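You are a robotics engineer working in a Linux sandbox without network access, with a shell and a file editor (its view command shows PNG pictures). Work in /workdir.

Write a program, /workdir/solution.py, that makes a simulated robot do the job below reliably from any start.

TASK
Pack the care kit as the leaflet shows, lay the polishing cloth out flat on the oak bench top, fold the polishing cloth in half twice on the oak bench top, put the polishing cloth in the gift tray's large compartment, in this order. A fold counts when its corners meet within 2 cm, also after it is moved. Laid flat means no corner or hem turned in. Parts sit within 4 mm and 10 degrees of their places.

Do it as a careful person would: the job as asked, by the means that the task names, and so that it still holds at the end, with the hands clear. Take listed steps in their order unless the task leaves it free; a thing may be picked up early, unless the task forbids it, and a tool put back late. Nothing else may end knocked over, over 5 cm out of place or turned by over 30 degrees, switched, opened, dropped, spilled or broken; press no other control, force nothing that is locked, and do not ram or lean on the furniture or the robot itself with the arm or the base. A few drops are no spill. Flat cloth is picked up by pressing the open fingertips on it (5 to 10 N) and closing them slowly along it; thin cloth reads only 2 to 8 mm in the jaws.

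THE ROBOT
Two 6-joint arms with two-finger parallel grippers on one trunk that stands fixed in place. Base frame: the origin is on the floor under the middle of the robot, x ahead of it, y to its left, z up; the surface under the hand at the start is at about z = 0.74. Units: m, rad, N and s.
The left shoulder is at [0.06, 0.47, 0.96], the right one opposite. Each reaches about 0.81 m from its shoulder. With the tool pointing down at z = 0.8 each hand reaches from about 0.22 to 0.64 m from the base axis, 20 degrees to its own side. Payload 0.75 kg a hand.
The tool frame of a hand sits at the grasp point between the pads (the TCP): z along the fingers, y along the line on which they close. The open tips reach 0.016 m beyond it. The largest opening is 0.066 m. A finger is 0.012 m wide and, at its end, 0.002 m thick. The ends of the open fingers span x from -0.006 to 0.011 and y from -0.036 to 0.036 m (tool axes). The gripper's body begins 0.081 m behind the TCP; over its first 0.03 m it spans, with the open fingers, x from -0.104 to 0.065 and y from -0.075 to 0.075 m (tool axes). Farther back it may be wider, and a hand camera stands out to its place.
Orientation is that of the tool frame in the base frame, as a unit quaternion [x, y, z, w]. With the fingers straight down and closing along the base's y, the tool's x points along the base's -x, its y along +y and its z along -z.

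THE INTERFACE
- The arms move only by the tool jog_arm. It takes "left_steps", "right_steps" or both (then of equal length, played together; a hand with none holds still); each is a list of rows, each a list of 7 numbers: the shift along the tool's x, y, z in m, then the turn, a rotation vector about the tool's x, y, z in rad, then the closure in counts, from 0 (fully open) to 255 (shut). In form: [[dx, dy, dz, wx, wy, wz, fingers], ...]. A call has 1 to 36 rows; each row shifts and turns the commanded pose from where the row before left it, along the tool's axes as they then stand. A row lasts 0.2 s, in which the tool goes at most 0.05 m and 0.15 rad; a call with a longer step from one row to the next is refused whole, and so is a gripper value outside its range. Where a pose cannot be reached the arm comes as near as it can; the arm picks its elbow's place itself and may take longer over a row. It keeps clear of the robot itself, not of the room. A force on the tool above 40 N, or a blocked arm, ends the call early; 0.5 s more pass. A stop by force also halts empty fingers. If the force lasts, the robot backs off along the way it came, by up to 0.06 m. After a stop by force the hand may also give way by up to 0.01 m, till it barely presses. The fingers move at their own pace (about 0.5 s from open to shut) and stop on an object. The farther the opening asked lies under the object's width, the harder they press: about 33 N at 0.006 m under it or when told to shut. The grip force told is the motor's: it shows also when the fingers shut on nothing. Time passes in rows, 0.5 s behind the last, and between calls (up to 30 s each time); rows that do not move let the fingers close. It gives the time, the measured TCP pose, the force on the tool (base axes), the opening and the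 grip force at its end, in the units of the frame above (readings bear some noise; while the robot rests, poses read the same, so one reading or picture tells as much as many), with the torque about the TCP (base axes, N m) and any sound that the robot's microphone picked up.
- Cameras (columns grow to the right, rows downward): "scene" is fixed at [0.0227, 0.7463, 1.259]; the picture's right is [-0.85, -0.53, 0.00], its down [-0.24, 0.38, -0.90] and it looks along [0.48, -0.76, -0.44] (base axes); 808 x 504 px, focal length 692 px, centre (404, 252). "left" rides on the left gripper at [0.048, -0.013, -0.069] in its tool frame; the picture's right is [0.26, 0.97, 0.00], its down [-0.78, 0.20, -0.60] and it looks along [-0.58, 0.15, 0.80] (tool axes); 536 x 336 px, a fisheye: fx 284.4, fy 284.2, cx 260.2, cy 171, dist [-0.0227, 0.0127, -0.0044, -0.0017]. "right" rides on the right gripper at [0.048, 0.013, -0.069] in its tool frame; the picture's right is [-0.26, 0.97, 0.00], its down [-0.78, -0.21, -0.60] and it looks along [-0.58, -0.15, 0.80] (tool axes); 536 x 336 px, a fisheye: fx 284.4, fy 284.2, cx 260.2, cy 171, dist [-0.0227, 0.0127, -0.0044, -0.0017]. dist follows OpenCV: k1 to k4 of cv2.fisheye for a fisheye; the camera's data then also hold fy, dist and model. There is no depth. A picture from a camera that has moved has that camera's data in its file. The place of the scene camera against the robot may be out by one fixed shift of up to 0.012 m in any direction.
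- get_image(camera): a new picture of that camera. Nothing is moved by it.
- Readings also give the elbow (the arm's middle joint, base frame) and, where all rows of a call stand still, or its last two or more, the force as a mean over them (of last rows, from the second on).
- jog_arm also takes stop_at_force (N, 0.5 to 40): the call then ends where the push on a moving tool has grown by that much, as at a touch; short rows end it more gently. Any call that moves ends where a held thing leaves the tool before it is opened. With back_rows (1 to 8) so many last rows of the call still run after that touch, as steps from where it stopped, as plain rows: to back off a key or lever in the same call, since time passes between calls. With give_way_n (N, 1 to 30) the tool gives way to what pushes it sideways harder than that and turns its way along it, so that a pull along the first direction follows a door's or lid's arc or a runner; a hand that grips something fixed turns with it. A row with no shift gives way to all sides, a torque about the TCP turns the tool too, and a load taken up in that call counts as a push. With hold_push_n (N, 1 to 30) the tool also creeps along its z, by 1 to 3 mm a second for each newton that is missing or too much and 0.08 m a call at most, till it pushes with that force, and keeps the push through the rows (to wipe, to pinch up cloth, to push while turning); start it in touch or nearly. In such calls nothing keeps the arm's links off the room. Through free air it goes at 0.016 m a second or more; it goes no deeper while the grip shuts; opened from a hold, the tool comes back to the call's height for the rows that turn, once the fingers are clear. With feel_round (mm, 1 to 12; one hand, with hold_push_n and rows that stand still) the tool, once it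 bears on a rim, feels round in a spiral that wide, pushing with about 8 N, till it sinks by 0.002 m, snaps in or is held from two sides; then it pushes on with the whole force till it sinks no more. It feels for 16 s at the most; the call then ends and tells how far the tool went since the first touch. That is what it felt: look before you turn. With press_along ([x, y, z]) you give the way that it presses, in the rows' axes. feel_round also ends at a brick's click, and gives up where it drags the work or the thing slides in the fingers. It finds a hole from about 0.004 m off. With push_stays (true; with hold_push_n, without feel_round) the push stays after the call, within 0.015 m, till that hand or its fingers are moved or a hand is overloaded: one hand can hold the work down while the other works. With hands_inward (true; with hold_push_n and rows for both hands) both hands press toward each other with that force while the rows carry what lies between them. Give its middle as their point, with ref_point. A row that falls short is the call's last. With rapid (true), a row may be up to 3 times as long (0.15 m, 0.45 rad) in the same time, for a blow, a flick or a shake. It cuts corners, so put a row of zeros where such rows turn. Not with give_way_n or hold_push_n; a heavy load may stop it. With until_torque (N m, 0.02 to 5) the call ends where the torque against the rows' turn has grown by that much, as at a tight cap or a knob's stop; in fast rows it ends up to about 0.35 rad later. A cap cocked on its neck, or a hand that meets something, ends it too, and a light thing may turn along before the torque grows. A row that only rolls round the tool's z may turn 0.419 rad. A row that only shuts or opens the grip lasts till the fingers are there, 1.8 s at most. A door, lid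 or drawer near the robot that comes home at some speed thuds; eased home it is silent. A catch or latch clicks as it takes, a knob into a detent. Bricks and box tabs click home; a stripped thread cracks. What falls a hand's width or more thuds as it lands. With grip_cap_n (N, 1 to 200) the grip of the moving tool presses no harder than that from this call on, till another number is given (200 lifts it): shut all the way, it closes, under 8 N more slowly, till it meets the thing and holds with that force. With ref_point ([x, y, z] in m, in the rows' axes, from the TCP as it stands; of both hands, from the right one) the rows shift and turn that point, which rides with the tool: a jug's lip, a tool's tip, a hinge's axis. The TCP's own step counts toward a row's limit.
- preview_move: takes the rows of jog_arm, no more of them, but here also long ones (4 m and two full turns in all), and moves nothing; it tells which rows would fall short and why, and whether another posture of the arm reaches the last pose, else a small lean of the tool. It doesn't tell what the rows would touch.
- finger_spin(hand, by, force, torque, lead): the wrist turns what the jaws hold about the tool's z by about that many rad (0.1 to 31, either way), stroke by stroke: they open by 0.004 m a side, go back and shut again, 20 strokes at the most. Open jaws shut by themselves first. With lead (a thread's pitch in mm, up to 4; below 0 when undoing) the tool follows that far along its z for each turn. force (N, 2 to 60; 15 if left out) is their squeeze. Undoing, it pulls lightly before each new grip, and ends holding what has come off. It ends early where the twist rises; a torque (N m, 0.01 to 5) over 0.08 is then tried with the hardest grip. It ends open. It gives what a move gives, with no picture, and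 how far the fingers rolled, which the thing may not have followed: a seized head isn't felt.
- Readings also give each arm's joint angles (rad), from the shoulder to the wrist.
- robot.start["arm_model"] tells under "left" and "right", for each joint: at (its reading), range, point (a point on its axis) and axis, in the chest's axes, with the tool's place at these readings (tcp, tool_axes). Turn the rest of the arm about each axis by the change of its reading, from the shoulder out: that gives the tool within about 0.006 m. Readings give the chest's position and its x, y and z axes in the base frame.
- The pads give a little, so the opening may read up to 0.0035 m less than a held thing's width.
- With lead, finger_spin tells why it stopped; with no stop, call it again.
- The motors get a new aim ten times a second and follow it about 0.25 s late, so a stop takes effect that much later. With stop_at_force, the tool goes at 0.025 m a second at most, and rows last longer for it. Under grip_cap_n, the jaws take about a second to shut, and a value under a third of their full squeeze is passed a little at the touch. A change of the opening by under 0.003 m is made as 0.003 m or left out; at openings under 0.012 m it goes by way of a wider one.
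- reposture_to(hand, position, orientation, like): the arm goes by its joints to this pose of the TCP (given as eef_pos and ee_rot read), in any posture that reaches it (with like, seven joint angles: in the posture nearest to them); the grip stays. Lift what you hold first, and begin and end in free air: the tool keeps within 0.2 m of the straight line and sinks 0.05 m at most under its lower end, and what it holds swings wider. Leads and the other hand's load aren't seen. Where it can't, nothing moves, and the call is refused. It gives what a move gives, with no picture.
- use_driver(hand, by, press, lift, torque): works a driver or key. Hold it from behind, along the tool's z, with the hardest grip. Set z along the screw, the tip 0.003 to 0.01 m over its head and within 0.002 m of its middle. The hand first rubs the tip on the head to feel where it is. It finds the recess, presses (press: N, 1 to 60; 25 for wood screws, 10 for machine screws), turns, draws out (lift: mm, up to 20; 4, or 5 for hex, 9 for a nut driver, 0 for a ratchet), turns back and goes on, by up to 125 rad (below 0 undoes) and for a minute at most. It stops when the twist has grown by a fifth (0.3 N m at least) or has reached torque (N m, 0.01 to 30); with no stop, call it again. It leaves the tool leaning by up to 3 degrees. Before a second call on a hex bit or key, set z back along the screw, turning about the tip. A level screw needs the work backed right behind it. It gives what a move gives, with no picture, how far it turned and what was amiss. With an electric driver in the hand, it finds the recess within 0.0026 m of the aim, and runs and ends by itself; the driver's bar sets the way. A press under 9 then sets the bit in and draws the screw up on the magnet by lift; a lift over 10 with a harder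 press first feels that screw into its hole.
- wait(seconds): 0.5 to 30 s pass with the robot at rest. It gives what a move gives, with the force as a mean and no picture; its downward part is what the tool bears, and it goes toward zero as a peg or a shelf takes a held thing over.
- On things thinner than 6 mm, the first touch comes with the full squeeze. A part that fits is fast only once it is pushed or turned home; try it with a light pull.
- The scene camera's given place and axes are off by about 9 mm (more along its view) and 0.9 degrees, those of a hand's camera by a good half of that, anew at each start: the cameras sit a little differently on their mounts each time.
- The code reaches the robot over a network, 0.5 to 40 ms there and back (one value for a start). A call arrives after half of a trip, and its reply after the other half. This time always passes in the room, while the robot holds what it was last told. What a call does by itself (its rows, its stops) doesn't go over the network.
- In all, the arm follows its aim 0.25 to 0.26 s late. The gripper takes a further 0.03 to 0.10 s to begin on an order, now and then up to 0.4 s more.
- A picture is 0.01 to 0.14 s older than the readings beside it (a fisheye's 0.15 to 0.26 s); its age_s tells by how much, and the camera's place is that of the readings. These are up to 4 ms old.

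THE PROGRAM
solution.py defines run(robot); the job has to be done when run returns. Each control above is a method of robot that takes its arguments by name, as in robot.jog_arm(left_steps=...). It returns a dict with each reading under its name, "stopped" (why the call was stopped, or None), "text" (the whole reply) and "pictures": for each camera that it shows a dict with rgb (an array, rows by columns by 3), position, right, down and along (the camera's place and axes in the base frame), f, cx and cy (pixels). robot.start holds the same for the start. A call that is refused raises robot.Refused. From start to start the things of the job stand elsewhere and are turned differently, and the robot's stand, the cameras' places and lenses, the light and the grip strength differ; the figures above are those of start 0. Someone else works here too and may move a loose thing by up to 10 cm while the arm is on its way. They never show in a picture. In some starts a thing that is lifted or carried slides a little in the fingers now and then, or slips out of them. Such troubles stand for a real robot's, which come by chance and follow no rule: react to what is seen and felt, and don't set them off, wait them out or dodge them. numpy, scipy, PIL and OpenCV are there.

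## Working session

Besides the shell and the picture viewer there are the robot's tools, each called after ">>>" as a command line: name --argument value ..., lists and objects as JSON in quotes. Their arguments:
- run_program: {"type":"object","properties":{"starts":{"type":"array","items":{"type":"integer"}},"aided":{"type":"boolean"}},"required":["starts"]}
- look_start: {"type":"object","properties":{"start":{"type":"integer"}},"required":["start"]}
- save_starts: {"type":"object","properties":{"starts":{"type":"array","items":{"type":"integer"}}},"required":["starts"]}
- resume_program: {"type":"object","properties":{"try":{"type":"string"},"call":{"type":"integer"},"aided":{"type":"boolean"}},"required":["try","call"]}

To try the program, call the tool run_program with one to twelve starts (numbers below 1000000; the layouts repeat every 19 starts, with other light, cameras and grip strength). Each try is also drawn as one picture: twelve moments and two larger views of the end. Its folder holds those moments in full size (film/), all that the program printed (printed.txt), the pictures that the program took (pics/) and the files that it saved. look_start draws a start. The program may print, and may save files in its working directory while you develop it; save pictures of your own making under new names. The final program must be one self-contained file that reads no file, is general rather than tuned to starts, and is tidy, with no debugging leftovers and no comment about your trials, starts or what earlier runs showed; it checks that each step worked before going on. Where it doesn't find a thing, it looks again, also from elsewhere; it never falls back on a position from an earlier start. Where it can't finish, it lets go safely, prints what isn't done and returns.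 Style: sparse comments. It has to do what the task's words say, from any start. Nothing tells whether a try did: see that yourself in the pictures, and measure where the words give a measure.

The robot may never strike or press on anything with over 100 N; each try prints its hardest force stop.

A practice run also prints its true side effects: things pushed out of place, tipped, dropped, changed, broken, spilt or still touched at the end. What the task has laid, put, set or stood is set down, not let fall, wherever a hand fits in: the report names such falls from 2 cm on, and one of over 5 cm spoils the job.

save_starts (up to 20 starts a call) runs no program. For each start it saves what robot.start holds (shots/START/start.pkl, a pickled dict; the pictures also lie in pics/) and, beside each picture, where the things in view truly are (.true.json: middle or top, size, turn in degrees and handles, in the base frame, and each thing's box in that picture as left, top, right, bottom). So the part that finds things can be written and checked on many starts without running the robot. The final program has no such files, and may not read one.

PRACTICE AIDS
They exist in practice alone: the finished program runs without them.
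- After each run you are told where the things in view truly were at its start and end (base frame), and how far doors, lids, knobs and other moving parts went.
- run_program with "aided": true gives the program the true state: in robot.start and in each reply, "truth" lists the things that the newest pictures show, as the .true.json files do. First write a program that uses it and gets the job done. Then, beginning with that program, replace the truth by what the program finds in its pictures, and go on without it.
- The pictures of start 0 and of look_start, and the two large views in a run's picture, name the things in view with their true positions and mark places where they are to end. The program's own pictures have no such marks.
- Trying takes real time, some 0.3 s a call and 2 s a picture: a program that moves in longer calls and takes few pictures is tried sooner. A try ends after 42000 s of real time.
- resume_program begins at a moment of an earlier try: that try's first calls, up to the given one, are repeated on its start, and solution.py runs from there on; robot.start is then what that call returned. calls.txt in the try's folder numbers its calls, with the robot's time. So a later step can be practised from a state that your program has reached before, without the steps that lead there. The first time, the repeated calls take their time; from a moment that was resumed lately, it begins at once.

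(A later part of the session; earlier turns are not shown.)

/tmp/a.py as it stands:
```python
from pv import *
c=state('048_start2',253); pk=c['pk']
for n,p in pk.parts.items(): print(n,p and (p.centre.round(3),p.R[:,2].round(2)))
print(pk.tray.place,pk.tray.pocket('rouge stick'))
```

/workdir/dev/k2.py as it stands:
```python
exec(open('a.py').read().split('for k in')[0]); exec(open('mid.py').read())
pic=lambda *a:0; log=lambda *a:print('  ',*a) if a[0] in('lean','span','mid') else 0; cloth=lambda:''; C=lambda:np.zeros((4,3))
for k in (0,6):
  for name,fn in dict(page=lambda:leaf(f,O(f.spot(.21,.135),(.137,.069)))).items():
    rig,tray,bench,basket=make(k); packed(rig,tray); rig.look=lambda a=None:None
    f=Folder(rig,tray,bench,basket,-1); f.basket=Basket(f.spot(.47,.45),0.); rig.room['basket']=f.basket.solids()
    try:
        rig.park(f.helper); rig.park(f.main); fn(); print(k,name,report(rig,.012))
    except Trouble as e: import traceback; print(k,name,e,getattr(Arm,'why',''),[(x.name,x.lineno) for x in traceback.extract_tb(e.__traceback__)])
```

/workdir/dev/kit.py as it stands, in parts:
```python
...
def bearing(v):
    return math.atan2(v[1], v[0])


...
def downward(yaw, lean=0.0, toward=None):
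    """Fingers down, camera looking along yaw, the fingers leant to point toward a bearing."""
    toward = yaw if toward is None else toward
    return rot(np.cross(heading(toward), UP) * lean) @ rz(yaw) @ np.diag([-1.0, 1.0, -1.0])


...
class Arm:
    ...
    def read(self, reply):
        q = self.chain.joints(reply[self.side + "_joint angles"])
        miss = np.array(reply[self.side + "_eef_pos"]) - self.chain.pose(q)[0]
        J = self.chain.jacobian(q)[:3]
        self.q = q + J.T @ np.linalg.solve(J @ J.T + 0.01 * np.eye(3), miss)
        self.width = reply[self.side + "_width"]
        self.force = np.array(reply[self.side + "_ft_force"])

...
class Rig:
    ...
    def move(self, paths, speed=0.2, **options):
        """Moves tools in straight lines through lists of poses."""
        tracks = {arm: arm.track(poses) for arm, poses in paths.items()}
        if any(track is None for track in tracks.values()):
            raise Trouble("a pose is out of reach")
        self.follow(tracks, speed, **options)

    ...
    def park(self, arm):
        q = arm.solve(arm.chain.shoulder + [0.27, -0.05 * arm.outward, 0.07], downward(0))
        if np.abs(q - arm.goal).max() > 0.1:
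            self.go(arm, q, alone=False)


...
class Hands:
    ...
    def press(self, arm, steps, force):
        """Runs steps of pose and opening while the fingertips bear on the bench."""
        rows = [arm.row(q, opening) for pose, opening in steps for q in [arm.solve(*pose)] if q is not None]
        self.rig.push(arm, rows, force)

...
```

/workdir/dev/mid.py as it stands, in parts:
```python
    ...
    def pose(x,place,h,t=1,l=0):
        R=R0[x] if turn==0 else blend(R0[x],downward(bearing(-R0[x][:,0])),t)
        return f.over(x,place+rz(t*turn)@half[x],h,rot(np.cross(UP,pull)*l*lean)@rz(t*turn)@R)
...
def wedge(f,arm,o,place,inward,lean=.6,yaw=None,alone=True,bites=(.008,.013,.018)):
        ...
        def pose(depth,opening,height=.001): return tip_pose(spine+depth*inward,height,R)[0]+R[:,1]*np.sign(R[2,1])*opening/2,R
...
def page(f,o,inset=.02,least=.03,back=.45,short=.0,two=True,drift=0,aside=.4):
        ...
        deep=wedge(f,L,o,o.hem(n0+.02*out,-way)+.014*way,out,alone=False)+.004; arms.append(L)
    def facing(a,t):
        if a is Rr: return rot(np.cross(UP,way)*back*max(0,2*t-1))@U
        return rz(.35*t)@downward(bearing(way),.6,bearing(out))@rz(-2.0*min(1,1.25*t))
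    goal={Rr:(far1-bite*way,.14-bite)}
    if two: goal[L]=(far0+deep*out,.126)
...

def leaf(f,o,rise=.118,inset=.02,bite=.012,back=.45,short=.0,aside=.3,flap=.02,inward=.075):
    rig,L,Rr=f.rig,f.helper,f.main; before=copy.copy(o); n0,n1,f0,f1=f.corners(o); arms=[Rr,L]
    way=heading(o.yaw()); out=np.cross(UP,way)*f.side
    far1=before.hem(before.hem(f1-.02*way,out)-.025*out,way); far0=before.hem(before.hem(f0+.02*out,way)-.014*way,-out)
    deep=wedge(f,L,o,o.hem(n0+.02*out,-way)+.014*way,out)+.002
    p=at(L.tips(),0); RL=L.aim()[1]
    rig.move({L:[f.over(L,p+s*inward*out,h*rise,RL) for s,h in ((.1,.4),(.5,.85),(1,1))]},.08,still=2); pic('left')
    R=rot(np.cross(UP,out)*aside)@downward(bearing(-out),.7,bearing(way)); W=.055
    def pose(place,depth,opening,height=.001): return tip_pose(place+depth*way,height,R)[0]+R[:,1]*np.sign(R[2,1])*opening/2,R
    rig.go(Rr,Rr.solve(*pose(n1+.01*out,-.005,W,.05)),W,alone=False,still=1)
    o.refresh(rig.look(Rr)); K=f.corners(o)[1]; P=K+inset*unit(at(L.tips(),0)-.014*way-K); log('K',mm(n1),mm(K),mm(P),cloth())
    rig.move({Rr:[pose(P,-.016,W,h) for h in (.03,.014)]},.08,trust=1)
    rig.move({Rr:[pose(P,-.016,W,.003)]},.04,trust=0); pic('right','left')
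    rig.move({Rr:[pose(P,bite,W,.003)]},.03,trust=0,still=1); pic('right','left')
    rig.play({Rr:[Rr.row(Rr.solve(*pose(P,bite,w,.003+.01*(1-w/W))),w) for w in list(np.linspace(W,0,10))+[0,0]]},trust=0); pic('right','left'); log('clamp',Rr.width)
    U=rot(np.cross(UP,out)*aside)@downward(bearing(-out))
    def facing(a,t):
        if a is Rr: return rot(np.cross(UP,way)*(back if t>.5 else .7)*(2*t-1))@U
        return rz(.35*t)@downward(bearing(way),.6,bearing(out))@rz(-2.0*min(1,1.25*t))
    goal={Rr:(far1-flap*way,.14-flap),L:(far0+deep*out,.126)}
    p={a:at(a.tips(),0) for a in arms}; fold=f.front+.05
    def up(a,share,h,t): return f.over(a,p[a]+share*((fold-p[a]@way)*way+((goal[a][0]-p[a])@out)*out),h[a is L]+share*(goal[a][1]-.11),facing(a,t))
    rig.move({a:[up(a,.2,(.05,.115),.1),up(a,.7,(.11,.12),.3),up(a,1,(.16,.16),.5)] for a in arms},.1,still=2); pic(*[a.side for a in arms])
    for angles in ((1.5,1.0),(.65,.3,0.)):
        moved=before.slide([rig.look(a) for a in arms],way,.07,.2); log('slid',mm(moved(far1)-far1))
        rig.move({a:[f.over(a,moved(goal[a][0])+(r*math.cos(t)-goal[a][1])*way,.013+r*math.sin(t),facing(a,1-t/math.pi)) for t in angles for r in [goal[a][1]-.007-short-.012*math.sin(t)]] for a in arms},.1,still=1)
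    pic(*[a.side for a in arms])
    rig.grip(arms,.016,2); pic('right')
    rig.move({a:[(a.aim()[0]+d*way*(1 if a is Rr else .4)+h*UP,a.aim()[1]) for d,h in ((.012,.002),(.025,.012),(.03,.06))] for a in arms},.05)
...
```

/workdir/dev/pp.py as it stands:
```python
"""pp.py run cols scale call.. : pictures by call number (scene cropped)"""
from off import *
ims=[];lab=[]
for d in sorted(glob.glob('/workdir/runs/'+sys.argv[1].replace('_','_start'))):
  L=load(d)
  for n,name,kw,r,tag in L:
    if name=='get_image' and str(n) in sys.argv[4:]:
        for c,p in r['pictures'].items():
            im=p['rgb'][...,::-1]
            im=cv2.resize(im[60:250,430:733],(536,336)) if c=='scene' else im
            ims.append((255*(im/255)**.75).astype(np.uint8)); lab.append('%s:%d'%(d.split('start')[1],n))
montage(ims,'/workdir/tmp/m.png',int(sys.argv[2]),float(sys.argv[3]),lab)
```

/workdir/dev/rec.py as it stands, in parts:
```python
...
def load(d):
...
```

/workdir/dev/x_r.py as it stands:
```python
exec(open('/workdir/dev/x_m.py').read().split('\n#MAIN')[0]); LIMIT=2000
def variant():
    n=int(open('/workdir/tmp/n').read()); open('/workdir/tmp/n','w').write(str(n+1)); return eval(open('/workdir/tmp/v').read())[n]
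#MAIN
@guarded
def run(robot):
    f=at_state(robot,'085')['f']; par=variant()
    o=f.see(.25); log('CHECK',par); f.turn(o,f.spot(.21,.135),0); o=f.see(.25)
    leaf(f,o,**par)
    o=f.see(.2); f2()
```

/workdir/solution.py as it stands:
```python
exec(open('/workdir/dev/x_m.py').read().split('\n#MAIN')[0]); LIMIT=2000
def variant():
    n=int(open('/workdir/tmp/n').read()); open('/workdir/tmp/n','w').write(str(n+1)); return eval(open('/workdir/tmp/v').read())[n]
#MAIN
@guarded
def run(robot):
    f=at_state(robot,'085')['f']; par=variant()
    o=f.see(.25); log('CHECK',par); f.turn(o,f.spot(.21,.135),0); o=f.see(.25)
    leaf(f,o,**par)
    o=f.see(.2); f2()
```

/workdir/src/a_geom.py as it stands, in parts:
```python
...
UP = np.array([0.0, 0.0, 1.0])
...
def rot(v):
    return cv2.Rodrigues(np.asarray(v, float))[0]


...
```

```bash
cd /workdir; cat src/c_arm.py src/d_rig.py; cat dev/a.py dev/stub.py; cat dev/tracer.py
```

```text
class Trouble(Exception):
    """A step cannot go on as planned."""


def shell(low, high, step=0.014):
    """Points on the edges of a box and on its face toward the fingertips."""
    axes = [np.linspace(a, b, math.ceil((b - a) / step) + 1) for a, b in zip(low, high)]
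    points = np.array(list(itertools.product(*axes)))
    outer = np.isclose(points, low) | np.isclose(points, high)
    return points[(outer.sum(1) >= 2) | np.isclose(points[:, 2], high[2])]


HAND_BODY = np.vstack([shell((-0.022, -0.075, -0.108), (0.024, 0.075, -0.081)),
                       shell((-0.104, -0.022, -0.138), (-0.06, 0.022, -0.101)),
                       shell((0.035, -0.025, -0.1), (0.065, 0.025, -0.073)),
                       shell((-0.022, -0.03, -0.2), (0.022, 0.03, -0.125), 0.03)])
HAND_BALLS = np.array([[0, y, z] for y in (-0.055, -0.02, 0.02, 0.055) for z in (-0.095, -0.055)]
                      + [[0, -0.02, -0.012], [0, 0.02, -0.012], [-0.08, 0, -0.118], [-0.04, 0, -0.12],
                         [0.045, 0, -0.085], [0, 0, -0.135], [0, 0, -0.17]])
TIPS = np.array([0.0035, 0.0, TIP])


@functools.lru_cache(maxsize=None)
def finger_points(width):
    depths = (0, 0.006, 0.012, 0.02, 0.028, 0.036, 0.045, 0.055, 0.065, 0.075)
    return np.vstack([finger_section(width, side, d) for side in (-1, 1) for d in depths])


def tip_pose(xy, height, R):
    """The tool's pose with its fingertips at a height over a place on the bench."""
    return at(xy, BENCH_Z + height + 0.005 * abs(R[2, 0])) - R @ TIPS, R


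class Arm:
    """One arm and its camera. `errors` holds joint offsets, joint sag, and the camera's shift and turn."""
    SPREAD = np.array([0.03, 0.015, 0.015, 0.06, 0.03, 0.02] + [0.002, 0.002, 0.002] + [0.005] * 3 + [0.006] * 3)
    LAG = np.array([0.002, 0.019, 0.006, 0.0015, 0.003, 0.001])

    def __init__(self, start, side):
        self.side = side
        self.chain = Chain(start["arm_model"][side], np.array(start["chest position"]))
        self.outward = math.copysign(1.0, self.chain.shoulder[1])
        self.errors = np.zeros(len(self.SPREAD))
        self.read(start)
        self.rest()
        self.opening, self.load = OPEN, np.zeros((0, 3))
        picture, (p, R) = start["pictures"][side], self.chain.pose(self.q)
        axes = np.column_stack([picture[k] for k in ("right", "down", "along")])
        self.nominal_mount = R.T @ (picture["position"] - p), Rotation.from_matrix(R.T @ axes).as_matrix()
        self.lens, self.gains = Lens(picture), np.ones(3, np.float32)

    def read(self, reply):
        q = self.chain.joints(reply[self.side + "_joint angles"])
        miss = np.array(reply[self.side + "_eef_pos"]) - self.chain.pose(q)[0]
        J = self.chain.jacobian(q)[:3]
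        self.q = q + J.T @ np.linalg.solve(J @ J.T + 0.01 * np.eye(3), miss)
        self.width = reply[self.side + "_width"]
        self.force = np.array(reply[self.side + "_ft_force"])

    def rest(self):
        """Takes the measured pose as the commanded one."""
        self.goal, self.lead, self.command = self.q.copy(), np.zeros(6), self.chain.pose(self.q)

    def astray(self):
        (p, R), (wanted, facing) = self.pose(), self.aim()
        return norm(p - wanted) > 0.03 or norm(rotvec(R.T @ facing)) > 0.2

    def offsets(self, q, errors):
        bend = np.array([0, math.sin(q[1] + self.chain.crook), math.sin(q[1] + q[2]) - 1, math.sin(q[3]), 0, 0])
        return errors[:6] + bend * np.r_[0, errors[6:9], 0, 0]

    def pose(self, q=None, errors=None):
        q = self.q if q is None else q
        return self.chain.pose(q + self.offsets(q, self.errors if errors is None else errors))

    def aim(self):
        return self.pose(self.goal)

    def solve(self, p, R, slack=0.0):
        q = self.chain.solve(p, R, slack)
        return None if q is None else q - self.offsets(q, self.errors)

    def leaning(self, p, R, slack=0.012):
        """R, leant away from the shoulder as little as brings the place p into reach."""
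        axis = unit(np.cross(at(p - self.chain.shoulder, 0), UP))
        for lean in np.arange(0, 1.3, 0.02):
            leant = rot(axis * lean) @ R
            if self.chain.solve(p, leant, slack) is not None:
                return leant
        return R

    def track(self, poses, q=None, pieces=12):
        """Joint angles along straight lines through the poses, or None where the arm cannot follow."""
        q, track = self.goal if q is None else q, []
        p0, R0 = self.pose(q)
        for p, R in poses:
            turn = rotvec(R0.T @ R)
            for t in np.arange(1, pieces + 1) / pieces:
                before, q = q, self.solve(p0 + t * (p - p0), R0 @ rot(turn * t))
                if q is None or np.abs(q - before).max() > 1.2:
                    return None
                track.append(q)
            p0, R0 = p, R
        return track

    def tips(self):
        p, R = self.pose()
        return p + R @ TIPS

    def upright(self, share=1.0):
        """The tool's orientation with a share of its lean taken out."""
        R = self.aim()[1]
        return blend(R, swing(R[:, 2], -UP) @ R, share)

    def balls(self, q):
        """The middles of balls of 0.035 m radius that cover the arm and the hand."""
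        points, _, p, R = self.chain.links(q + self.offsets(q, self.errors))
        return np.vstack([np.linspace(points[1], points[2], 6)[2:], np.linspace(points[2], points[3], 9)[1:],
                          p + HAND_BALLS @ R.T])

    def mount(self, errors=None):
        e = self.errors if errors is None else errors
        return self.nominal_mount[0] + e[9:12], rot(e[12:15]) @ self.nominal_mount[1]

    def camera(self, q, errors=None):
        (p, R), (m, M) = self.pose(q, errors), self.mount(errors)
        return p + R @ m, R @ M

    def clear_pixels(self, width):
        """The part of the hand camera's picture that its own fingers leave free."""
        clear = (self.lens.grid[..., 2] > 0.5).astype(np.uint8)
        clear[[0, -1]] = clear[:, [0, -1]] = 0
        m, M = self.mount()
        for side in (-1, 1):
            tip, middle, back = (finger_section(width, side, d) for d in (0.0, 0.046, 0.075))
            bulge = np.array([[0, 0, 0], [0, side * 0.014, 0]] * 2)
            for solid in (np.vstack([tip, middle]), np.vstack([middle + bulge, back + bulge * 0.3])):
                t = np.linspace(0, 1, 6)[:, None, None, None]
                points = (solid[:, None] * t + solid[None] * (1 - t)).reshape(-1, 3)
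                hull = cv2.convexHull(np.round(self.lens.pixels((points - m) @ M)).astype(np.int32))
                cv2.fillConvexPoly(clear, hull, 0)
        return cv2.erode(clear, disc(2))

    def facing(self, target, distance, R, ray=(-0.3, 0.0, 0.95)):
        """The tool's place from which its camera has the target ahead of the fingertips."""
        return np.asarray(target, float) - R @ (unit(ray) * distance + self.mount()[0])

    def row(self, q, opening):
        """The jog row to joint angles q; it leads each joint by what its friction holds back."""
        change = np.clip(self.lead + 10 * (q - self.goal), -self.LAG, self.LAG) - self.lead
        p0, R0 = self.command
        for share in (1.0, 0.5, 0.2, 0.0):
            p1, R1 = self.chain.pose(q + self.lead + share * change)
            if norm(p1 - p0) < 0.049:
                break
        shift, turn = R0.T @ (p1 - p0), rotvec(R0.T @ R1)
        shift, turn = shift / max(1.0, norm(shift) / 0.0495), turn / max(1.0, norm(turn) / 0.148)
        self.goal, self.lead, self.opening = q, self.lead + share * change, opening
        self.command = p0 + R0 @ shift, R0 @ rot(turn)
        return [*map(float, shift), *map(float, turn), round(255 * (1 - opening / OPEN))]


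class Stopped(Trouble):
    """The robot ended a move early."""


class Rig:
    """Both arms and the cameras."""

    def __init__(self, robot):
        self.robot = robot
        self.left, self.right = self.arms = Arm(robot.start, "left"), Arm(robot.start, "right")
        self.scene_lens = Lens(robot.start["pictures"]["scene"])
        self.room = {"bench": [Solid((0.7, 0, BENCH_Z - 0.1), np.eye(3), (0.6, 1.0, 0.1))],
                     "trunk": [Solid((0, 0, 0.7), np.eye(3), (0.178, 0.6, 0.135))]}

    def other(self, arm):
        return self.right if arm is self.left else self.left

    def look(self, arm=None):
        name = arm.side if arm else "scene"
        return View(self.robot.get_image(camera=name)["pictures"][name], arm.lens if arm else self.scene_lens, arm)

    def play(self, rows, trust=0.5, **options):
        """Runs jog rows; `trust` is how much of the miss at the end is put down to the commanded pose."""
        count = len(next(iter(rows.values())))
        for i in range(0, count, 36):
            try:
                reply = self.robot.jog_arm(**{a.side + "_steps": r[i:i + 36] for a, r in rows.items()}, **options)
            except self.robot.Refused as refusal:
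                reply = dict(self.robot.wait(seconds=0.5), stopped=str(refusal))
            for arm in self.arms:
                arm.read(reply)
            astray = i + 36 >= count and trust and any(arm.astray() for arm in rows)
            if reply["stopped"] or astray:
                for arm in rows:
                    arm.rest()
                raise Stopped(reply["stopped"] or "an arm has not got to its goal")
        for arm in rows:
            arm.command = arm.chain.pose(arm.goal + arm.lead + trust * (arm.q - arm.goal))

    def follow(self, tracks, speed=0.2, opening=None, still=0, **options):
        """Moves along tracks of joint angles, of one length for both arms, at a limited pace."""
        tracks = {a: np.vstack([a.goal] + list(t)) for a, t in tracks.items()}
        cost = 1e-6
        for arm, track in tracks.items():
            poses = [arm.chain.pose(q) for q in track]
            cost = np.maximum(cost, [max(norm(b[0] - a[0]) / min(0.2 * speed, 0.042), norm(rotvec(a[1].T @ b[1])) / 0.12)
                                     for a, b in zip(poses, poses[1:])])
            cost = np.maximum(cost, np.abs(np.diff(track, axis=0)).max(1) / 0.14)
        clock = np.r_[0, np.cumsum(cost)]
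        times = np.linspace(0, clock[-1], math.ceil(clock[-1]) + 1)[1:]
        if clock[-1] > 2 and speed > 0.05:
            times = np.r_[0.3 * times[0], times[:-1], clock[-1] - 0.3 * times[0], clock[-1]]
        rows = {}
        for arm, track in tracks.items():
            steps = np.column_stack([np.interp(times, clock, column) for column in track.T])
            width = arm.opening if opening is None else opening
            rows[arm] = [arm.row(q, width) for q in list(steps) + [steps[-1]] * still]
        self.play(rows, **options)

    def move(self, paths, speed=0.2, **options):
        """Moves tools in straight lines through lists of poses."""
        tracks = {arm: arm.track(poses) for arm, poses in paths.items()}
        if any(track is None for track in tracks.values()):
            raise Trouble("a pose is out of reach")
        self.follow(tracks, speed, **options)

    def home_in(self, arm, pose, point):
        """Comes down to a pose until a point of the tool reads true; friction then acts alike on the way on down."""
        p, R = pose
        q, back = arm.solve(p, R), arm.solve(p + 0.008 * UP, R)
        if q is None or back is None:
            raise Trouble("a pose is out of reach")
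        back += 0.004 * np.sign(back - q)
        for _ in range(4):
            self.play({arm: [arm.row(k, arm.opening) for k in (back, back, (back + q) / 2, q, q)]}, trust=0.6)
            place, facing = arm.pose()
            if norm((place + facing @ point - p - R @ point) * (1, 1, 0.25)) < 0.0011:
                return

    def push(self, arm, rows, force, **options):
        """Runs rows while the tool bears down with a force."""
        with contextlib.suppress(Stopped):
            self.play({arm: rows}, trust=0, hold_push_n=force, press_along=(-arm.aim()[1][2]).tolist(), **options)
            arm.goal = arm.q.copy()
            p, R = arm.chain.pose(arm.q + arm.lead)
            arm.command = p - 0.003 * UP, R

    def grip(self, arms, opening, rows=1, **options):
        steps = {a: [a.row(a.goal, w) for w in np.linspace(a.opening, opening, rows + 1)[1:]] for a in arms}
        self.play(steps, trust=0.0, **options)

    def gap(self, points, ignore=()):
        """The least distance from points to the known things in the room."""
        return min(solid.gaps(points).min() for name, solids in self.room.items() if name not in ignore
                   for solid in solids)

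    def hand_gap(self, pose, opening, ignore=(), touch=()):
        """The room round a hand at a pose; its fingers alone may touch the things named in `touch`."""
        p, R = pose
        return min(self.gap(p + finger_points(round(opening, 3)) @ R.T, (*ignore, *touch)),
                   self.gap(p + HAND_BODY @ R.T, ignore) - 0.003)

    def arm_gap(self, arm, q, opening=None):
        (p, R), opening = arm.pose(q), arm.opening if opening is None else opening
        points = np.vstack([finger_points(round(opening, 3)), HAND_BODY, arm.load])
        return min(self.gap(p + points @ R.T), self.gap(arm.balls(q)[3:12]) - 0.03)

    def apart(self, arm, q, other_q=None):
        other = self.other(arm)
        offsets = arm.balls(q)[:, None] - other.balls(other.goal if other_q is None else other_q)
        return float(np.linalg.norm(offsets, axis=-1).min()) - 0.07

    def route(self, arm, q, opening):
        """Joint angles by which the arm gets to q clear of the room and the other arm, or None."""
        def raised(q, z, pull):
            p, R = arm.pose(q)
            p = at(p - pull * unit(at(p - arm.chain.shoulder, 0)), max(z, p[2]))
            lifted = arm.solve(p, arm.leaning(p, R))
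            return q if lifted is None or np.abs(lifted - q).max() > 1.2 else lifted

        def clear(way):
            track = np.vstack([np.linspace(a, b, int(np.abs((b - a) * [1, 1, 1, 0.4, 0.4, 0.2]).max() / 0.04) + 2)[1:]
                               for a, b in zip(way, way[1:])])
            for k in track:
                p = arm.pose(k)[0]
                need = min([0.018] + [gap - 0.003 + 0.1 * max(0.0, norm(p - place) - 0.04) for place, gap in ends])
                if self.arm_gap(arm, k, opening) < need or self.apart(arm, k) < between:
                    return None
            return track
        ends = [(arm.pose(k)[0], self.arm_gap(arm, k, opening)) for k in (arm.goal, q)]
        between = min(0.015, self.apart(arm, arm.goal) - 0.003)
        for z, pull in ((0, 0), (0.84, 0), (0.87, 0), (0.9, 0), (0.93, 0), (0.96, 0.06), (0.87, 0.15), (1.05, 0.04), (1.05, 0.15)):
            track = clear([arm.goal, raised(arm.goal, z, pull), raised(q, z, pull), q] if z else [arm.goal, q])
            if track is not None:
                return track
        return None

    def go(self, arm, q, opening=None, speed=0.2, alone=True, **options):
        """Takes an arm through free air to joint angles q; if it works alone, the other one makes way."""
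        if q is None:
            raise Trouble("a pose is out of reach")
        widest = max(arm.opening, opening or 0.0, arm.width)
        track = self.route(arm, q, widest)
        if track is None and alone:
            self.park(self.other(arm))
            track = self.route(arm, q, widest)
        if track is None:
            raise Trouble(f"there is no free way for the {arm.side} arm")
        self.follow({arm: track}, speed, opening, **options)

    def park(self, arm):
        q = arm.solve(arm.chain.shoulder + [0.27, -0.05 * arm.outward, 0.07], downward(0))
        if np.abs(q - arm.goal).max() > 0.1:
            self.go(arm, q, alone=False)
from stub import *
class O(Outline):
    def __init__(s,c,half,yaw=0):
        s.z=.742; s.blur=np.zeros(s.PLAN.shape,np.float32); s.trace(s.PLAN.fill(rectangle(c,yaw,np.array(half)))); s.hidden=[]
    def refresh(s,v): return True
    def slide(s,v,way,d,far): return lambda p:p-way*(.09+.245-bench.front if far>.1 else .01)
for k in (0,6,3):
    rig,tray,bench,basket=make(k); packed(rig,tray); rig.look=lambda a=None:None
    f=Folder(rig,tray,bench,basket,-1); f.basket=Basket(f.spot(.47,.45),0.); rig.room['basket']=f.basket.solids()
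    flat=lambda yaw=0:O(f.home,(.137,.137),yaw); f.see=lambda *a:(rig.park(f.helper),flat())[1]
    for name,fn in dict(unroll=lambda:f.unroll(flat()),lay=lambda:f.open_out(flat()),f1=lambda:f.first_fold(flat()),f1b=lambda:f.first_fold(flat(.09)),f1c=lambda:f.first_fold(flat(-.09)),
        f2=lambda:f.second_fold(O(f.spot(.14,.185),(.07,.137))),stow=lambda:f.stow(O(f.spot(.14,.25),(.07,.07)))).items():
        try: rig.park(f.helper); rig.park(f.main); fn(); print(k,name,report(rig))
        except Trouble as e: print(k,name,e,getattr(Arm,'why',''))
"""kinematic stand-in: make(k) -> rig,tray,bench,basket ; moves are perfect, problems are printed"""
from off import *
def mm(v): return np.round(np.asarray(v)*1000).astype(int).tolist()
def play(s,rows,trust=0,**o):
    for a in rows: a.q=a.goal.copy(); a.width=a.opening or .003
    s.rows=getattr(s,'rows',0)+len(next(iter(rows.values())))
Rig.play=play
_f=Rig.follow
def follow(s,tracks,*a,**k):
    n=len(next(iter(tracks.values())))
    T={x:np.array([x.goal]+list(tracks.get(x,[x.goal]*n))) for x in s.arms}
    if n==1: T={x:np.linspace(t[0],t[1],10) for x,t in T.items()}
    g=min(s.apart(s.left,p,q) for p,q in list(zip(T[s.left],T[s.right]))[::2]); s.worst['apart']=min(s.worst.get('apart',1),g)
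    for arm in tracks:
        pts=np.vstack([p+np.vstack([finger_points(round(arm.width,3)),HAND_BODY])@R.T for p,R in map(arm.pose,T[arm][::2])])
        for nm,so in s.room.items():
            if nm!='bench' and so: s.worst[nm]=min(s.worst.get(nm,1),min(x.gaps(pts).min() for x in so))
        s.worst['pitch']=min(s.worst.get('pitch',9),np.abs(T[arm][:,4]).min()/10)
    return _f(s,tracks,*a,**k)
Rig.follow=follow
_t=Arm.track
def track(s,poses,q=None,pieces=12):
    r=_t(s,poses,q,pieces)
    if r is None:
        i=next(i for i in range(len(poses)) if _t(s,poses[:i+1],q,pieces) is None); pre=_t(s,poses[:i],q,pieces)
        Arm.why=(s.side,i,mm(poses[i][0]),'from',(pre[-1] if pre else s.goal).round(2),'to',s.solve(*poses[i]))
    return r
Arm.track=track
def report(rig,lim=.006):
    w={k:round(v*1000) for k,v in rig.worst.items() if v<lim}; rig.worst={}; return w
def make(k):
    class R:
        Refused=KeyError
        start=pickle.load(open('/workdir/shots/%d/start.pkl'%k,'rb'))
    rig=Rig(R); rig.worst={}
    E,pl,T=pickle.load(open('/workdir/tmp/cal%d.pkl'%k,'rb')); bench,basket=pickle.load(open('/workdir/tmp/bench%d.pkl'%k,'rb'))
    for a in rig.arms: a.errors=E[a.side]
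    tray=Tray(pl); rig.room.update(bench.solids,tray=tray.solids(),basket=basket.solids()); rig.T=T
    return rig,tray,bench,basket
def packed(rig,tray): rig.room['parts']=[Solid(tray.pocket(n)+UP*h/2,np.eye(3),(0,0,h/2),rad) for n,rad,h in zip(Tray.POCKETS,(.01,.022,.015,.025,.01),(.064,.048,.076,.046,.064))]
def put(arm,pose,opening=0.):
    arm.q=arm.solve(*pose); arm.rest(); arm.opening=opening; arm.width=opening or .003
"""dev harness: traces kit methods into log.txt, saves states for resuming"""
import sys,os,re,time,pickle,functools,traceback,io; sys.path[:0]=['/workdir/dev']
import kit
from kit import *
from rec import Rec
np.set_printoptions(precision=4,suppress=True,linewidth=200)
class G: rec=None; depth=0; T={}; off=np.zeros(3); f=None; ctx={}; base=0
def mm(v): return np.round(np.asarray(v)*1000).astype(int).tolist()
def log(*a): print('%4d %4d'%(G.rec.n,G.rec.clock),' '*G.depth,*a,file=G.f,flush=True)
def truth(n):
    for t in G.rec.truth or []: G.T[t['name']]=t
    return G.T.get(n)
def cloth():
    c=truth('polishing cloth')
    return '' if not c else '%s %.2f'%(str(mm(np.array(c['own_corners'])+G.off-[0,0,.74])).replace(' ',''),c['lies_open'])
def start_no(): return int(re.search(r'start(\d+)',os.getcwd()).group(1))
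class P(pickle.Pickler):
    def persistent_id(s,o):
        if isinstance(o,Rec): return 'rec'
        if isinstance(o,View): return 'view'
kit.Lens.__getstate__=lambda s:{k:v for k,v in s.__dict__.items() if k!='grid'}
def _set(s,d): s.__dict__.update(d); s.grid=s.rays(np.dstack(np.meshgrid(np.arange(s.shape[1]),np.arange(s.shape[0]))))
kit.Lens.__setstate__=_set
class U(pickle.Unpickler):
    def persistent_load(s,k): return G.rec if k=='rec' else None
def save():
    with open('state%d.pkl'%G.rec.n,'wb') as f: P(f).dump((G.ctx,G.off,G.T))
def restore(d,n):
    G.ctx,G.off,G.T=U(open('/workdir/runs/%s/state%d.pkl'%(d,n),'rb')).load(); G.rec.n=n; return G.ctx
def begin(robot):
    G.rec=Rec(robot); G.f=open('log.txt','w'); return G.rec
def brief(r):
    if isinstance(r,Outline): return 'share %.2f'%r.share+(' c%s short %d '%(mm(r.centre[:2]),r.shortfall()[0]*1000) if r.share>.04 else '')
    if isinstance(r,Basket): return '%s %.0f'%(mm(r.place[:2]),math.degrees(r.yaw))
    if isinstance(r,np.ndarray): return str(mm(r)) if r.size<4 else ''
    if isinstance(r,Arm): return r.side
    if isinstance(r,(bool,np.bool_,str)): return str(r)
    if isinstance(r,float): return '%.3f'%r
    if hasattr(r,'brief'): return r.brief()
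    return ''
def trace(cls,names,saving=(),state=cloth):
    for n in names.split():
        def w(fn,n=n):
            @functools.wraps(fn)
            def g(s,*a,**k):
                if n in saving: save()
                n0=G.rec.n; G.depth+=1; tag=G.rec.tag; G.rec.tag=n
                try: r=fn(s,*a,**k)
                except Exception as e:
                    G.depth-=1; G.rec.tag=tag; log('%s@%d'%(n,n0),'RAISED',repr(e)[:110]); raise
                G.depth-=1; G.rec.tag=tag; log('%s@%d'%(n,n0),brief(a[0]) if a and isinstance(a[0],(Arm,str)) else '',brief(r),'w%.1f/%.1f'%tuple(x.width*1000 for x in s.rig.arms),state()); return r
            return g
        setattr(cls,n,w(getattr(cls,n)))
_follow=Rig.follow
def follow(s,tracks,*a,**k):
    for arm,t in tracks.items():
        t=[arm.goal]+list(t)
        if len(t)==2: t=list(np.linspace(t[0],t[1],6))
        t=t[::max(1,len(t)//12)]+t[-1:]
        pts=np.vstack([p+np.vstack([finger_points(round(arm.width,3)),HAND_BODY])@R.T for p,R in map(arm.pose,t)])
        for n,so in s.room.items():
            if n not in('bench','unseen') and so and n not in G.ctx.get('quiet',()):
                g=min(x.gaps(pts).min() for x in so)
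                if g<.003: log('  near',arm.side,n,round(g*1000))
    T={a:[a.goal]+list(tracks.get(a,[a.goal]*len(next(iter(tracks.values()))))) for a in s.arms}
    g=min(s.apart(s.left,a,b) for a,b in list(zip(T[s.left],T[s.right]))[::3])
    if g<0: log('  arms apart',round(g*1000))
    try: return _follow(s,tracks,*a,**k)
    except Stopped as e: log('  stopped',str(e)[:100]); raise
Rig.follow=follow
def guarded(fn):
    def run(robot):
        try: fn(robot)
        except Exception as ex:
            log('EXC',repr(ex),[(f.name,f.lineno) for f in traceback.extract_tb(ex.__traceback__) if f.name!='g'][1:])
    return run
def cached(rig):
    """calibration and bench of starts 0-18 from the stored survey"""
    E,pl,T=pickle.load(open('/workdir/tmp/cal%d.pkl'%start_no(),'rb')); bench,basket=pickle.load(open('/workdir/tmp/bench%d.pkl'%start_no(),'rb'))
    for a in rig.arms: a.errors=E[a.side]
    tray=Tray(pl); G.off=at(pl[:2]-T['gift tray']['centre'][:2],0); G.T=T
    rig.room.update(bench.solids,tray=tray.solids(),basket=basket.solids())
    return tray,bench,basket
def resume(robot,d,n,call=None):
    begin(robot); c=restore(d,n); rig=c['f'].rig
    if call:
        G.rec.n=call
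        for a in rig.arms: a.read(robot.start); a.rest(); a.opening=0 if a.width<.02 else a.width
    return c
def pic(*cs):
    for c in cs or ['scene']: G.rec.get_image(camera=c)
    log('pic',*[mm(a.tips()-[0,0,.74]) for a in G.ctx['f'].rig.arms],cloth())
def stepwise(rig,*cs):
    mv=rig.move
    def move(paths,*a,**k):
        for i in range(len(next(iter(paths.values())))):
            mv({x:p[i:i+1] for x,p in paths.items()},*a,**k); pic(*cs)
    rig.move=move
```

```bash
cd /workdir/dev; python3 - <<'E'
s=open('mid.py').read()
s=s.replace("aside=.3,flap=.02,inward=.075)","aside=.55,flap=.02,inward=.06)")
s=s.replace("h*rise,RL) for s,h in ((.1,.4),(.5,.85),(1,1))","h*rise,rot(np.cross(out,UP)*.3*s)@RL) for s,h in ((.1,.4),(.5,.85),(1,1))")
open('mid.py','w').write(s)
E
python3 k2.py; grep -n "def downward" -A8 ../src/a_geom.py
```

```text
0 page a pose is out of reach ('right', 0, [329, -211, 807], 'from', array([ 0.87,  0.5 ,  2.52, -2.73,  0.78,  2.24]), 'to', array([0.6947, 0.2702, 2.5326, 2.9347, 0.4643, 2.3512])) [('<module>', 8), ('<lambda>', 4), ('leaf', 113), ('move', 583)]
6 page a pose is out of reach ('right', 0, [308, -214, 807], 'from', array([ 0.9 ,  0.5 ,  2.55, -2.73,  0.77,  2.26]), 'to', array([0.7524, 0.2462, 2.595 , 3.0233, 0.4612, 2.3032])) [('<module>', 8), ('<lambda>', 4), ('leaf', 113), ('move', 583)]
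77:def downward(yaw, lean=0.0, toward=None):
78-    """Fingers down, camera looking along yaw, the fingers leant to point toward a bearing."""
79-    toward = yaw if toward is None else toward
80-    return rot(np.cross(heading(toward), UP) * lean) @ rz(yaw) @ np.diag([-1.0, 1.0, -1.0])
81-
82-
83-def blend(R0, R1, share):
84-    return R0 @ rot(rotvec(R0.T @ R1) * share)
85-
```

```bash
cd /workdir/dev; python3 - <<'E'
s=open('mid.py').read()
s=s.replace("""    U=rot(np.cross(UP,out)*aside)@downward(bearing(-out))
    def facing(a,t):
        if a is Rr: return rot(np.cross(UP,way)*(back if t>.5 else .7)*(2*t-1))@U
        return rz(.35*t)@downward(bearing(way),.6,bearing(out))""","""    def facing(a,t):
        T=(0,.1,.3,.5,1)
        if a is Rr: return rot(np.cross(UP,out)*np.interp(t,T,(aside,.2,.15,.3,.3)))@downward(bearing(-out),np.interp(t,T,(.7,.7,.3,0,-back)),bearing(way))
        return rz(.35*t)@downward(bearing(way),np.interp(t,T,(.9,.9,.85,.7,.65)),bearing(out))""")
open('mid.py','w').write(s)
E
python3 k2.py; echo 0 > ../tmp/n; echo "[dict()]*9" > ../tmp/v; cp x_r.py ../solution.py
```

```text
0 page a pose is out of reach ('left', 2, [499, -89, 767], 'from', array([-0.83,  1.08,  0.87, -0.6 ,  0.54, -2.8 ]), 'to', None) [('<module>', 8), ('<lambda>', 4), ('leaf', 116), ('move', 583)]
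6 page {'apart': 6, 'trunk': 1, 'tray': 8, 'parts': 0}
```

```bash
cd /workdir/dev; sed -i 's/(.9,.9,.85,.7,.65)/(.9,.9,.8,.6,.6)/' mid.py; sed -i 's/for k in (0,6)/for k in (12,6)/' k2.py; python3 k2.py
```

```text
12 page a pose is out of reach ('left', 2, [499, -89, 767], 'from', array([-0.86,  1.08,  0.87, -0.5 ,  0.52, -2.84]), 'to', None) [('<module>', 8), ('<lambda>', 4), ('leaf', 116), ('move', 583)]
6 page {'apart': 4, 'trunk': 1, 'tray': 8, 'parts': 0}
```

```bash
cd /workdir/dev; sed -i 's/fold=f.front+.05$/fold=f.front+.04/' mid.py; sed -i '2a O.slide=lambda s,v,way,d,far:(lambda p:p-way*(.13+.25-bench.front))' k2.py; python3 k2.py
```

```text
12 page {'apart': 3, 'tray': 8}
6 page {'apart': 4, 'trunk': 0, 'tray': 8}
```

>>> resume_program --try "085_start12" --call 154 --aided true

```text
start 12: the program ran to its end; ended at 377 s after 33 calls; force stops 1, the hardest at 48 N; side effects: care basket was pushed out of place; care cloth is still touched; picture: runs/095_start12/film.png
truly, at the start (base frame, m): silver dip jar middle [0.455, 0.251, 0.772], turned -118.0 degrees; gem wash bottle middle [0.636, 0.231, 0.755], turned -93.0 degrees; rouge stick middle [0.391, 0.206, 0.769], turned 108.0 degrees; polish stick middle [0.277, 0.283, 0.772], turned 47.0 degrees; buffing block middle [0.34, 0.315, 0.768], turned -17.0 degrees; polishing cloth middle [0.513, -0.402, 0.759], its own corners [[0.621, -0.333, 0.781], [0.442, -0.305, 0.745], [0.402, -0.459, 0.745], [0.583, -0.478, 0.747]], 41% lying open; oak bench top top [0.645, 0.085, 0.74], turned -90.0 degrees; gift tray's large compartment top [0.396, 0.085, 0.745], turned -90.0 degrees; care goods board middle [0.44, 0.265, 0.744], turned -90.0 degrees; gift tray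 middle [0.43, 0.085, 0.753], turned -90.0 degrees; small basket middle [0.51, -0.4, 0.77], turned -105.0 degrees
truly, at the end (base frame, m): silver dip jar middle [0.455, 0.251, 0.772], turned -118.0 degrees; gem wash bottle middle [0.636, 0.231, 0.755], turned -93.0 degrees; rouge stick middle [0.391, 0.206, 0.769], turned 107.0 degrees; polish stick middle [0.277, 0.283, 0.772], turned 47.0 degrees; buffing block middle [0.34, 0.315, 0.768], turned -17.0 degrees; polishing cloth middle [0.449, -0.165, 0.757], its own corners [[0.596, -0.205, 0.741], [0.324, -0.219, 0.741], [0.322, -0.232, 0.743], [0.594, -0.204, 0.745]], 43% lying open; oak bench top top [0.645, 0.085, 0.74], turned -90.0 degrees; gift tray's large compartment top [0.396, 0.085, 0.745], turned -90.0 degrees; gift tray middle [0.43, 0.085, 0.753], turned -90.0 degrees; care goods board middle [0.44, 0.265, 0.744], turned -90.0 degrees
```

```bash
cd /workdir; cat runs/095_start12/log.txt | cut -c1-220; cd dev; cat pl.sh; sh pl.sh 095_12 3 0.8 175 9
```

```text
 161  333  see@154  share 0.50 c[415, -126] short 77  w24.8/66.0 [[554,-196,1],[279,-189,1],[278,-190,10],[552,-194,5]] 0.51
 161  333  CHECK {}
 166  343  turn@161   w24.8/66.0 [[611,-218,1],[334,-214,1],[333,-214,10],[608,-217,5]] 0.52
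 172  351  see@166  share 0.49 c[468, -153] short 76  w24.8/66.0 [[611,-218,1],[334,-214,1],[333,-214,10],[608,-217,5]] 0.52
 175  358    near left tray 1
 178  363  wedge [342, -78, 0] [5, -20, 8] 2.2 [[611,-218,1],[336,-216,1],[335,-216,10],[608,-217,5]] 0.50
 178  363    arms apart -27
 180  366  pic [345, -151, 93] [450, -109, 133] [[601,-202,1],[328,-216,1],[326,-228,3],[598,-201,5]] 0.43
 180  366    arms apart -27
 182  372  K [333, -219, 0] [331, -225, 0] [331, -205, 0] [[601,-202,1],[328,-216,1],[326,-228,3],[598,-201,5]] 0.43
 186  375  pic [345, -151, 93] [335, -213, 22] [[601,-202,1],[328,-216,1],[326,-228,3],[598,-201,5]] 0.43
 187  377    stopped stopped in row 4 (right hand): the force on the tool passed its limit at 48 N (the readings are from
 187  377  EXC Stopped('stopped in row 4 (right hand): the force on the tool passed its limit at 48 N (the readings are from after the stop); the commanded pose is now the measured one') [('run', 9), ('leaf', 104), ('mov
# pl.sh RUN_START cols scale first count : pictures from a call on
d=/workdir/runs/$(echo $1 | sed 's/_/_start/')
python3 /workdir/dev/pp.py $1 $2 $3 $(grep get_image $d/calls.txt | awk -v f=$4 '$1>=f{print $1}' | head -$5)
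```

View /workdir/tmp/m.png

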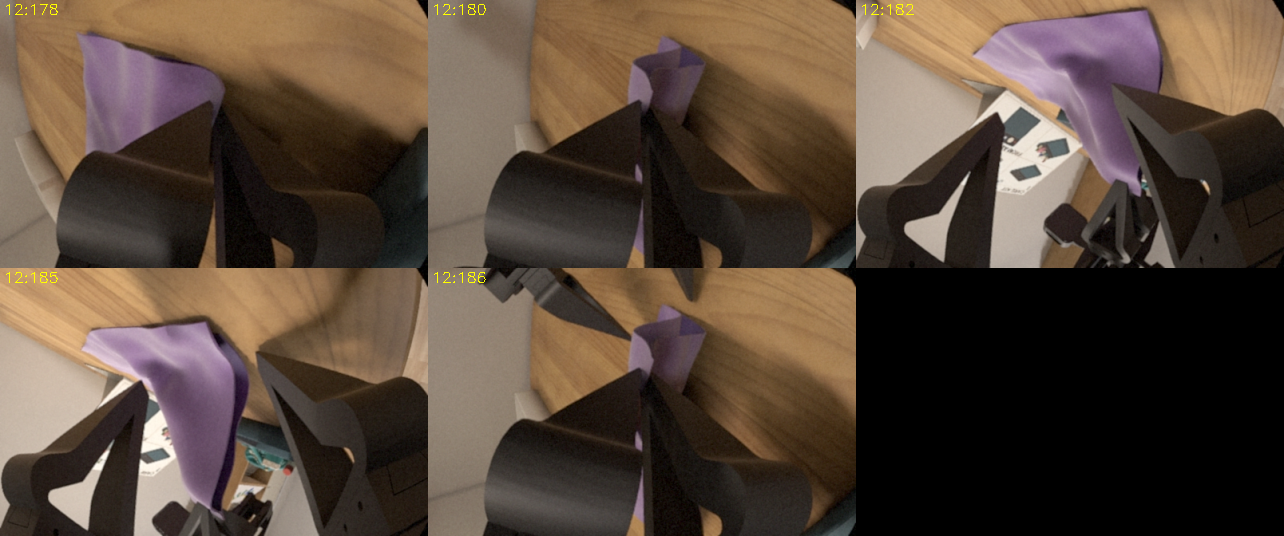

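```bash
cd /workdir; tail -5 runs/095_start12/calls.txt | cut -c1-600; cat dev/rec.py; grep -n "def finger_section" -A10 src/b_view.py src/a_geom.py; ls runs/095_start12/film
```

```text
183 374.8 s jog_arm
184 375.8 s jog_arm
185 375.8 s get_image
186 375.8 s get_image
187 377.0 s jog_arm
import glob,pickle,time,cv2,numpy as np
class Rec:
    """dev proxy: logs every call"""
    def __init__(s,robot):
        s.r=robot; s.start=robot.start; s.Refused=robot.Refused; s.n=0; s.clock=0; s.tag=''
        s.f=open('log.pkl','wb'); s.dump('start',{},robot.start); s.truth=robot.start.get('truth'); s.t0=time.time()
    def dump(s,name,kw,r):
        r=dict(r); r['pictures']={c:{**p,'rgb':cv2.imencode('.png',np.asarray(p['rgb']),[cv2.IMWRITE_PNG_COMPRESSION,1])[1]} for c,p in r.get('pictures',{}).items()}
        if s.f.tell()>35e6: s.f=open('log_%05d.pkl'%s.n,'wb')
        pickle.dump((s.n,name,kw,r,s.tag),s.f); s.f.flush()
    def __getattr__(s,name):
        fn=getattr(s.r,name)
        def call(**kw):
            s.n+=1
            r=fn(**kw)
            if r.get('truth'): s.truth=r['truth']
            if 'clock' in r: s.clock=r['clock']; s.last=r
            s.dump(name,kw,r); return r
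        return call
def load(d):
    out=[]
    for p in [d+'/log.pkl']+sorted(glob.glob(d+'/log_*.pkl')):
      with open(p,'rb') as f:
        while True:
            try: x=pickle.load(f)
            except Exception: break
            for p in x[3]['pictures'].values(): p['rgb']=cv2.imdecode(p['rgb'],1)
            out.append(x)
    return out
src/b_view.py:52:def finger_section(width, side, depth):
src/b_view.py-53-    """The corners of a finger's cross-section at a depth from its tip, in tool axes."""
src/b_view.py-54-    near, far = 0.0084 + 0.208 * depth, -0.0013 - 0.345 * depth
src/b_view.py-55-    inner, outer = width / 2 - 0.0004 + 0.095 * depth, width / 2 + 0.0013 + 0.4 * depth
src/b_view.py-56-    return np.array([[x, side * y, TIP - depth] for x in (near, far) for y in (inner, outer)])
src/b_view.py-57-
src/b_view.py-58-
src/b_view.py-59-def finger_edges(width):
src/b_view.py-60-    """Points, directions and outward normals along the fingers' outline as their camera sees it."""
src/b_view.py-61-    rows = []
src/b_view.py-62-    for side in (-1, 1):
00_318s.png
01_318s.png
02_337s.png
03_337s.png
04_337s.png
05_357s.png
06_357s.png
07_377s.png
08_377s.png
09_377s.png
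10_377s.png
11_377s.png
```

View /workdir/runs/095_start12/film.png

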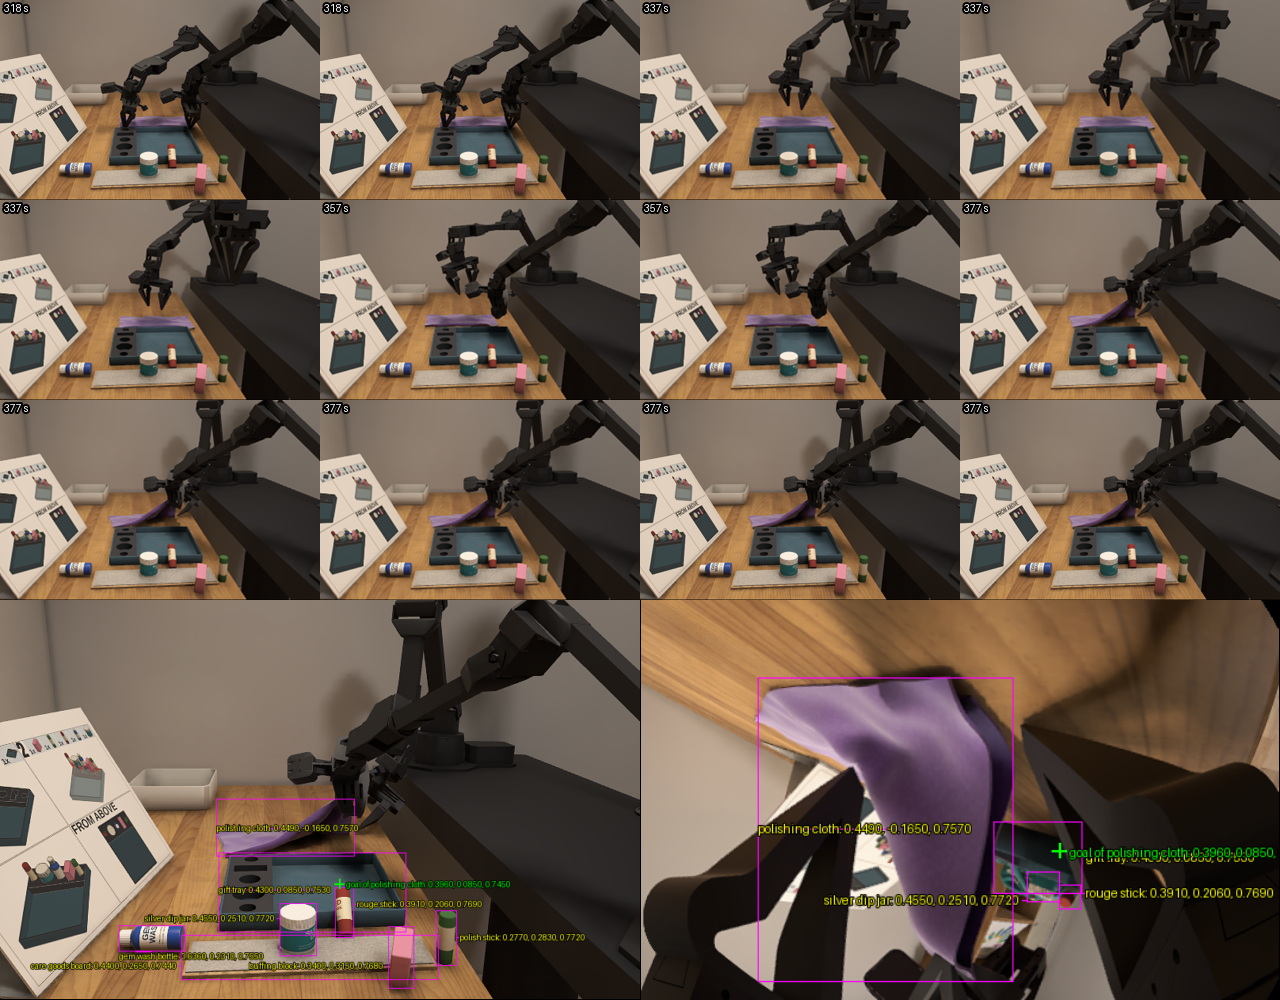

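```bash
cd /workdir/dev; python3 - <<'E'
from rec import load
L=load('/workdir/runs/095_start12')
for n,name,kw,r,tag in L:
    if n in (179,187): print(n,r['text'][:1300],'\n')
E
```

```text
179 clock: 366.7
left_eef_pos: [0.3412, -0.1421, 0.8389]
left_ee_rot: [-0.008, 0.901, -0.434, -0.02]
left_ft_force: [-10.7, 14.4, 4.4]
left_mean force: [-9.31, 15.23, 4.49]
left_ft_torque: [0.02, -0.26, 0.18]
left_width: 0.0022
left_grasp_force: 31.6
left_joint angles: [1.009, 0.899, 0.0, 1.145, 1.042, 0.539, 0.25]
left_elbow: [0.2051, 0.24, 1.0998]
right_eef_pos: [0.4529, -0.1156, 0.8847]
right_ee_rot: [0.404, 0.909, -0.092, -0.044]
right_ft_force: [16.4, 14.8, -0.9]
right_mean force: [16.3, 14.3, -1.22]
right_ft_torque: [-0.15, 0.19, 0.04]
right_width: 0.066
right_grasp_force: 0.0
right_joint angles: [0.731, 0.888, 0.0, 0.757, 0.005, 1.7, 1.567]
right_elbow: [0.261, -0.2889, 1.1029]
left joints allow a turn about the tool's z of: [3.316, -2.793]
chest position: [0.0001, -0.0001, 0.96]
chest axes: [[1.0, 0.0, 0.0], [0.0, 1.0, 0.0], [0.0, 0.0, 1.0]] 

187 clock: 377.0
left_eef_pos: [0.3412, -0.1422, 0.8388]
left_ee_rot: [-0.007, 0.901, -0.434, -0.021]
left_ft_force: [-2.9, 2.8, 1.2]
left_ft_torque: [0.0, -0.11, 0.1]
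left_width: 0.0022
left_grasp_force: 32.1
left_joint angles: [1.009, 0.901, 0.0, 1.143, 1.042, 0.539, 0.25]
left_elbow: [0.2051, 0.24, 1.0998]
right_eef_pos: [0.329, -0.2074, 0.7745]
right_ee_rot: [-0.575, 0.699, -0.046, 0.424]
right_ft_force: [-4.9, -4.0, 5.6]
right_ft_torque: [-0.07, 0.42, 0.18]
right_width: 0.0544
right_grasp_force: 0.1
right_joint angles: [0.904, 0.475, 0.0, 2.545, -2.779, 0.764, 2.288]
right_elbow: [0.1782, -0.321, 1.1999]
right joints allow a turn about the tool's z of: [0.698, -0.698]
chest position: [-0.0001, -0.0001, 0.96]
chest axes: [[1.0, 0.0001, 0.0003], [-0.0001, 1.0, 0.0], [-0.0003, 0.0, 1.0]]
stops so far: 1, the hardest at 48 N
stopped in row 4 (right hand): the force on the tool passed its limit at 48 N (the readings are from after the stop); the commanded pose is now the measured one 
```

```bash
cd /workdir/dev; python3 - <<'E'
s=open('mid.py').read()
s=s.replace("    deep=wedge(f,L,o,o.hem(n0+.02*out,-way)+.014*way,out)+.002","    rig.park(Rr); deep=wedge(f,L,o,o.hem(n0+.02*out,-way)+.014*way,out)+.002")
a=s.index("    rig.move({Rr:[pose(P,bite,W,.003)]},.03"); b=s.index("    def facing",a)
s=s[:a]+"""    f.press(Rr,[(pose(P,d,W,.003),W) for d in np.r_[-.016,np.linspace(-.016,bite,6)]],2); pic('right','left')
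    f.press(Rr,[(pose(P,bite,w,.003),w) for w in list(np.linspace(W,0,10))+[0,0]],2); pic('right','left'); log('clamp',Rr.width)
"""+s[b:]
open('mid.py','w').write(s)
E
python3 k2.py; echo 0 > ../tmp/n
```

```text
12 page {'apart': 3, 'tray': 8}
6 page {'apart': 4, 'trunk': 0, 'tray': 8}
```

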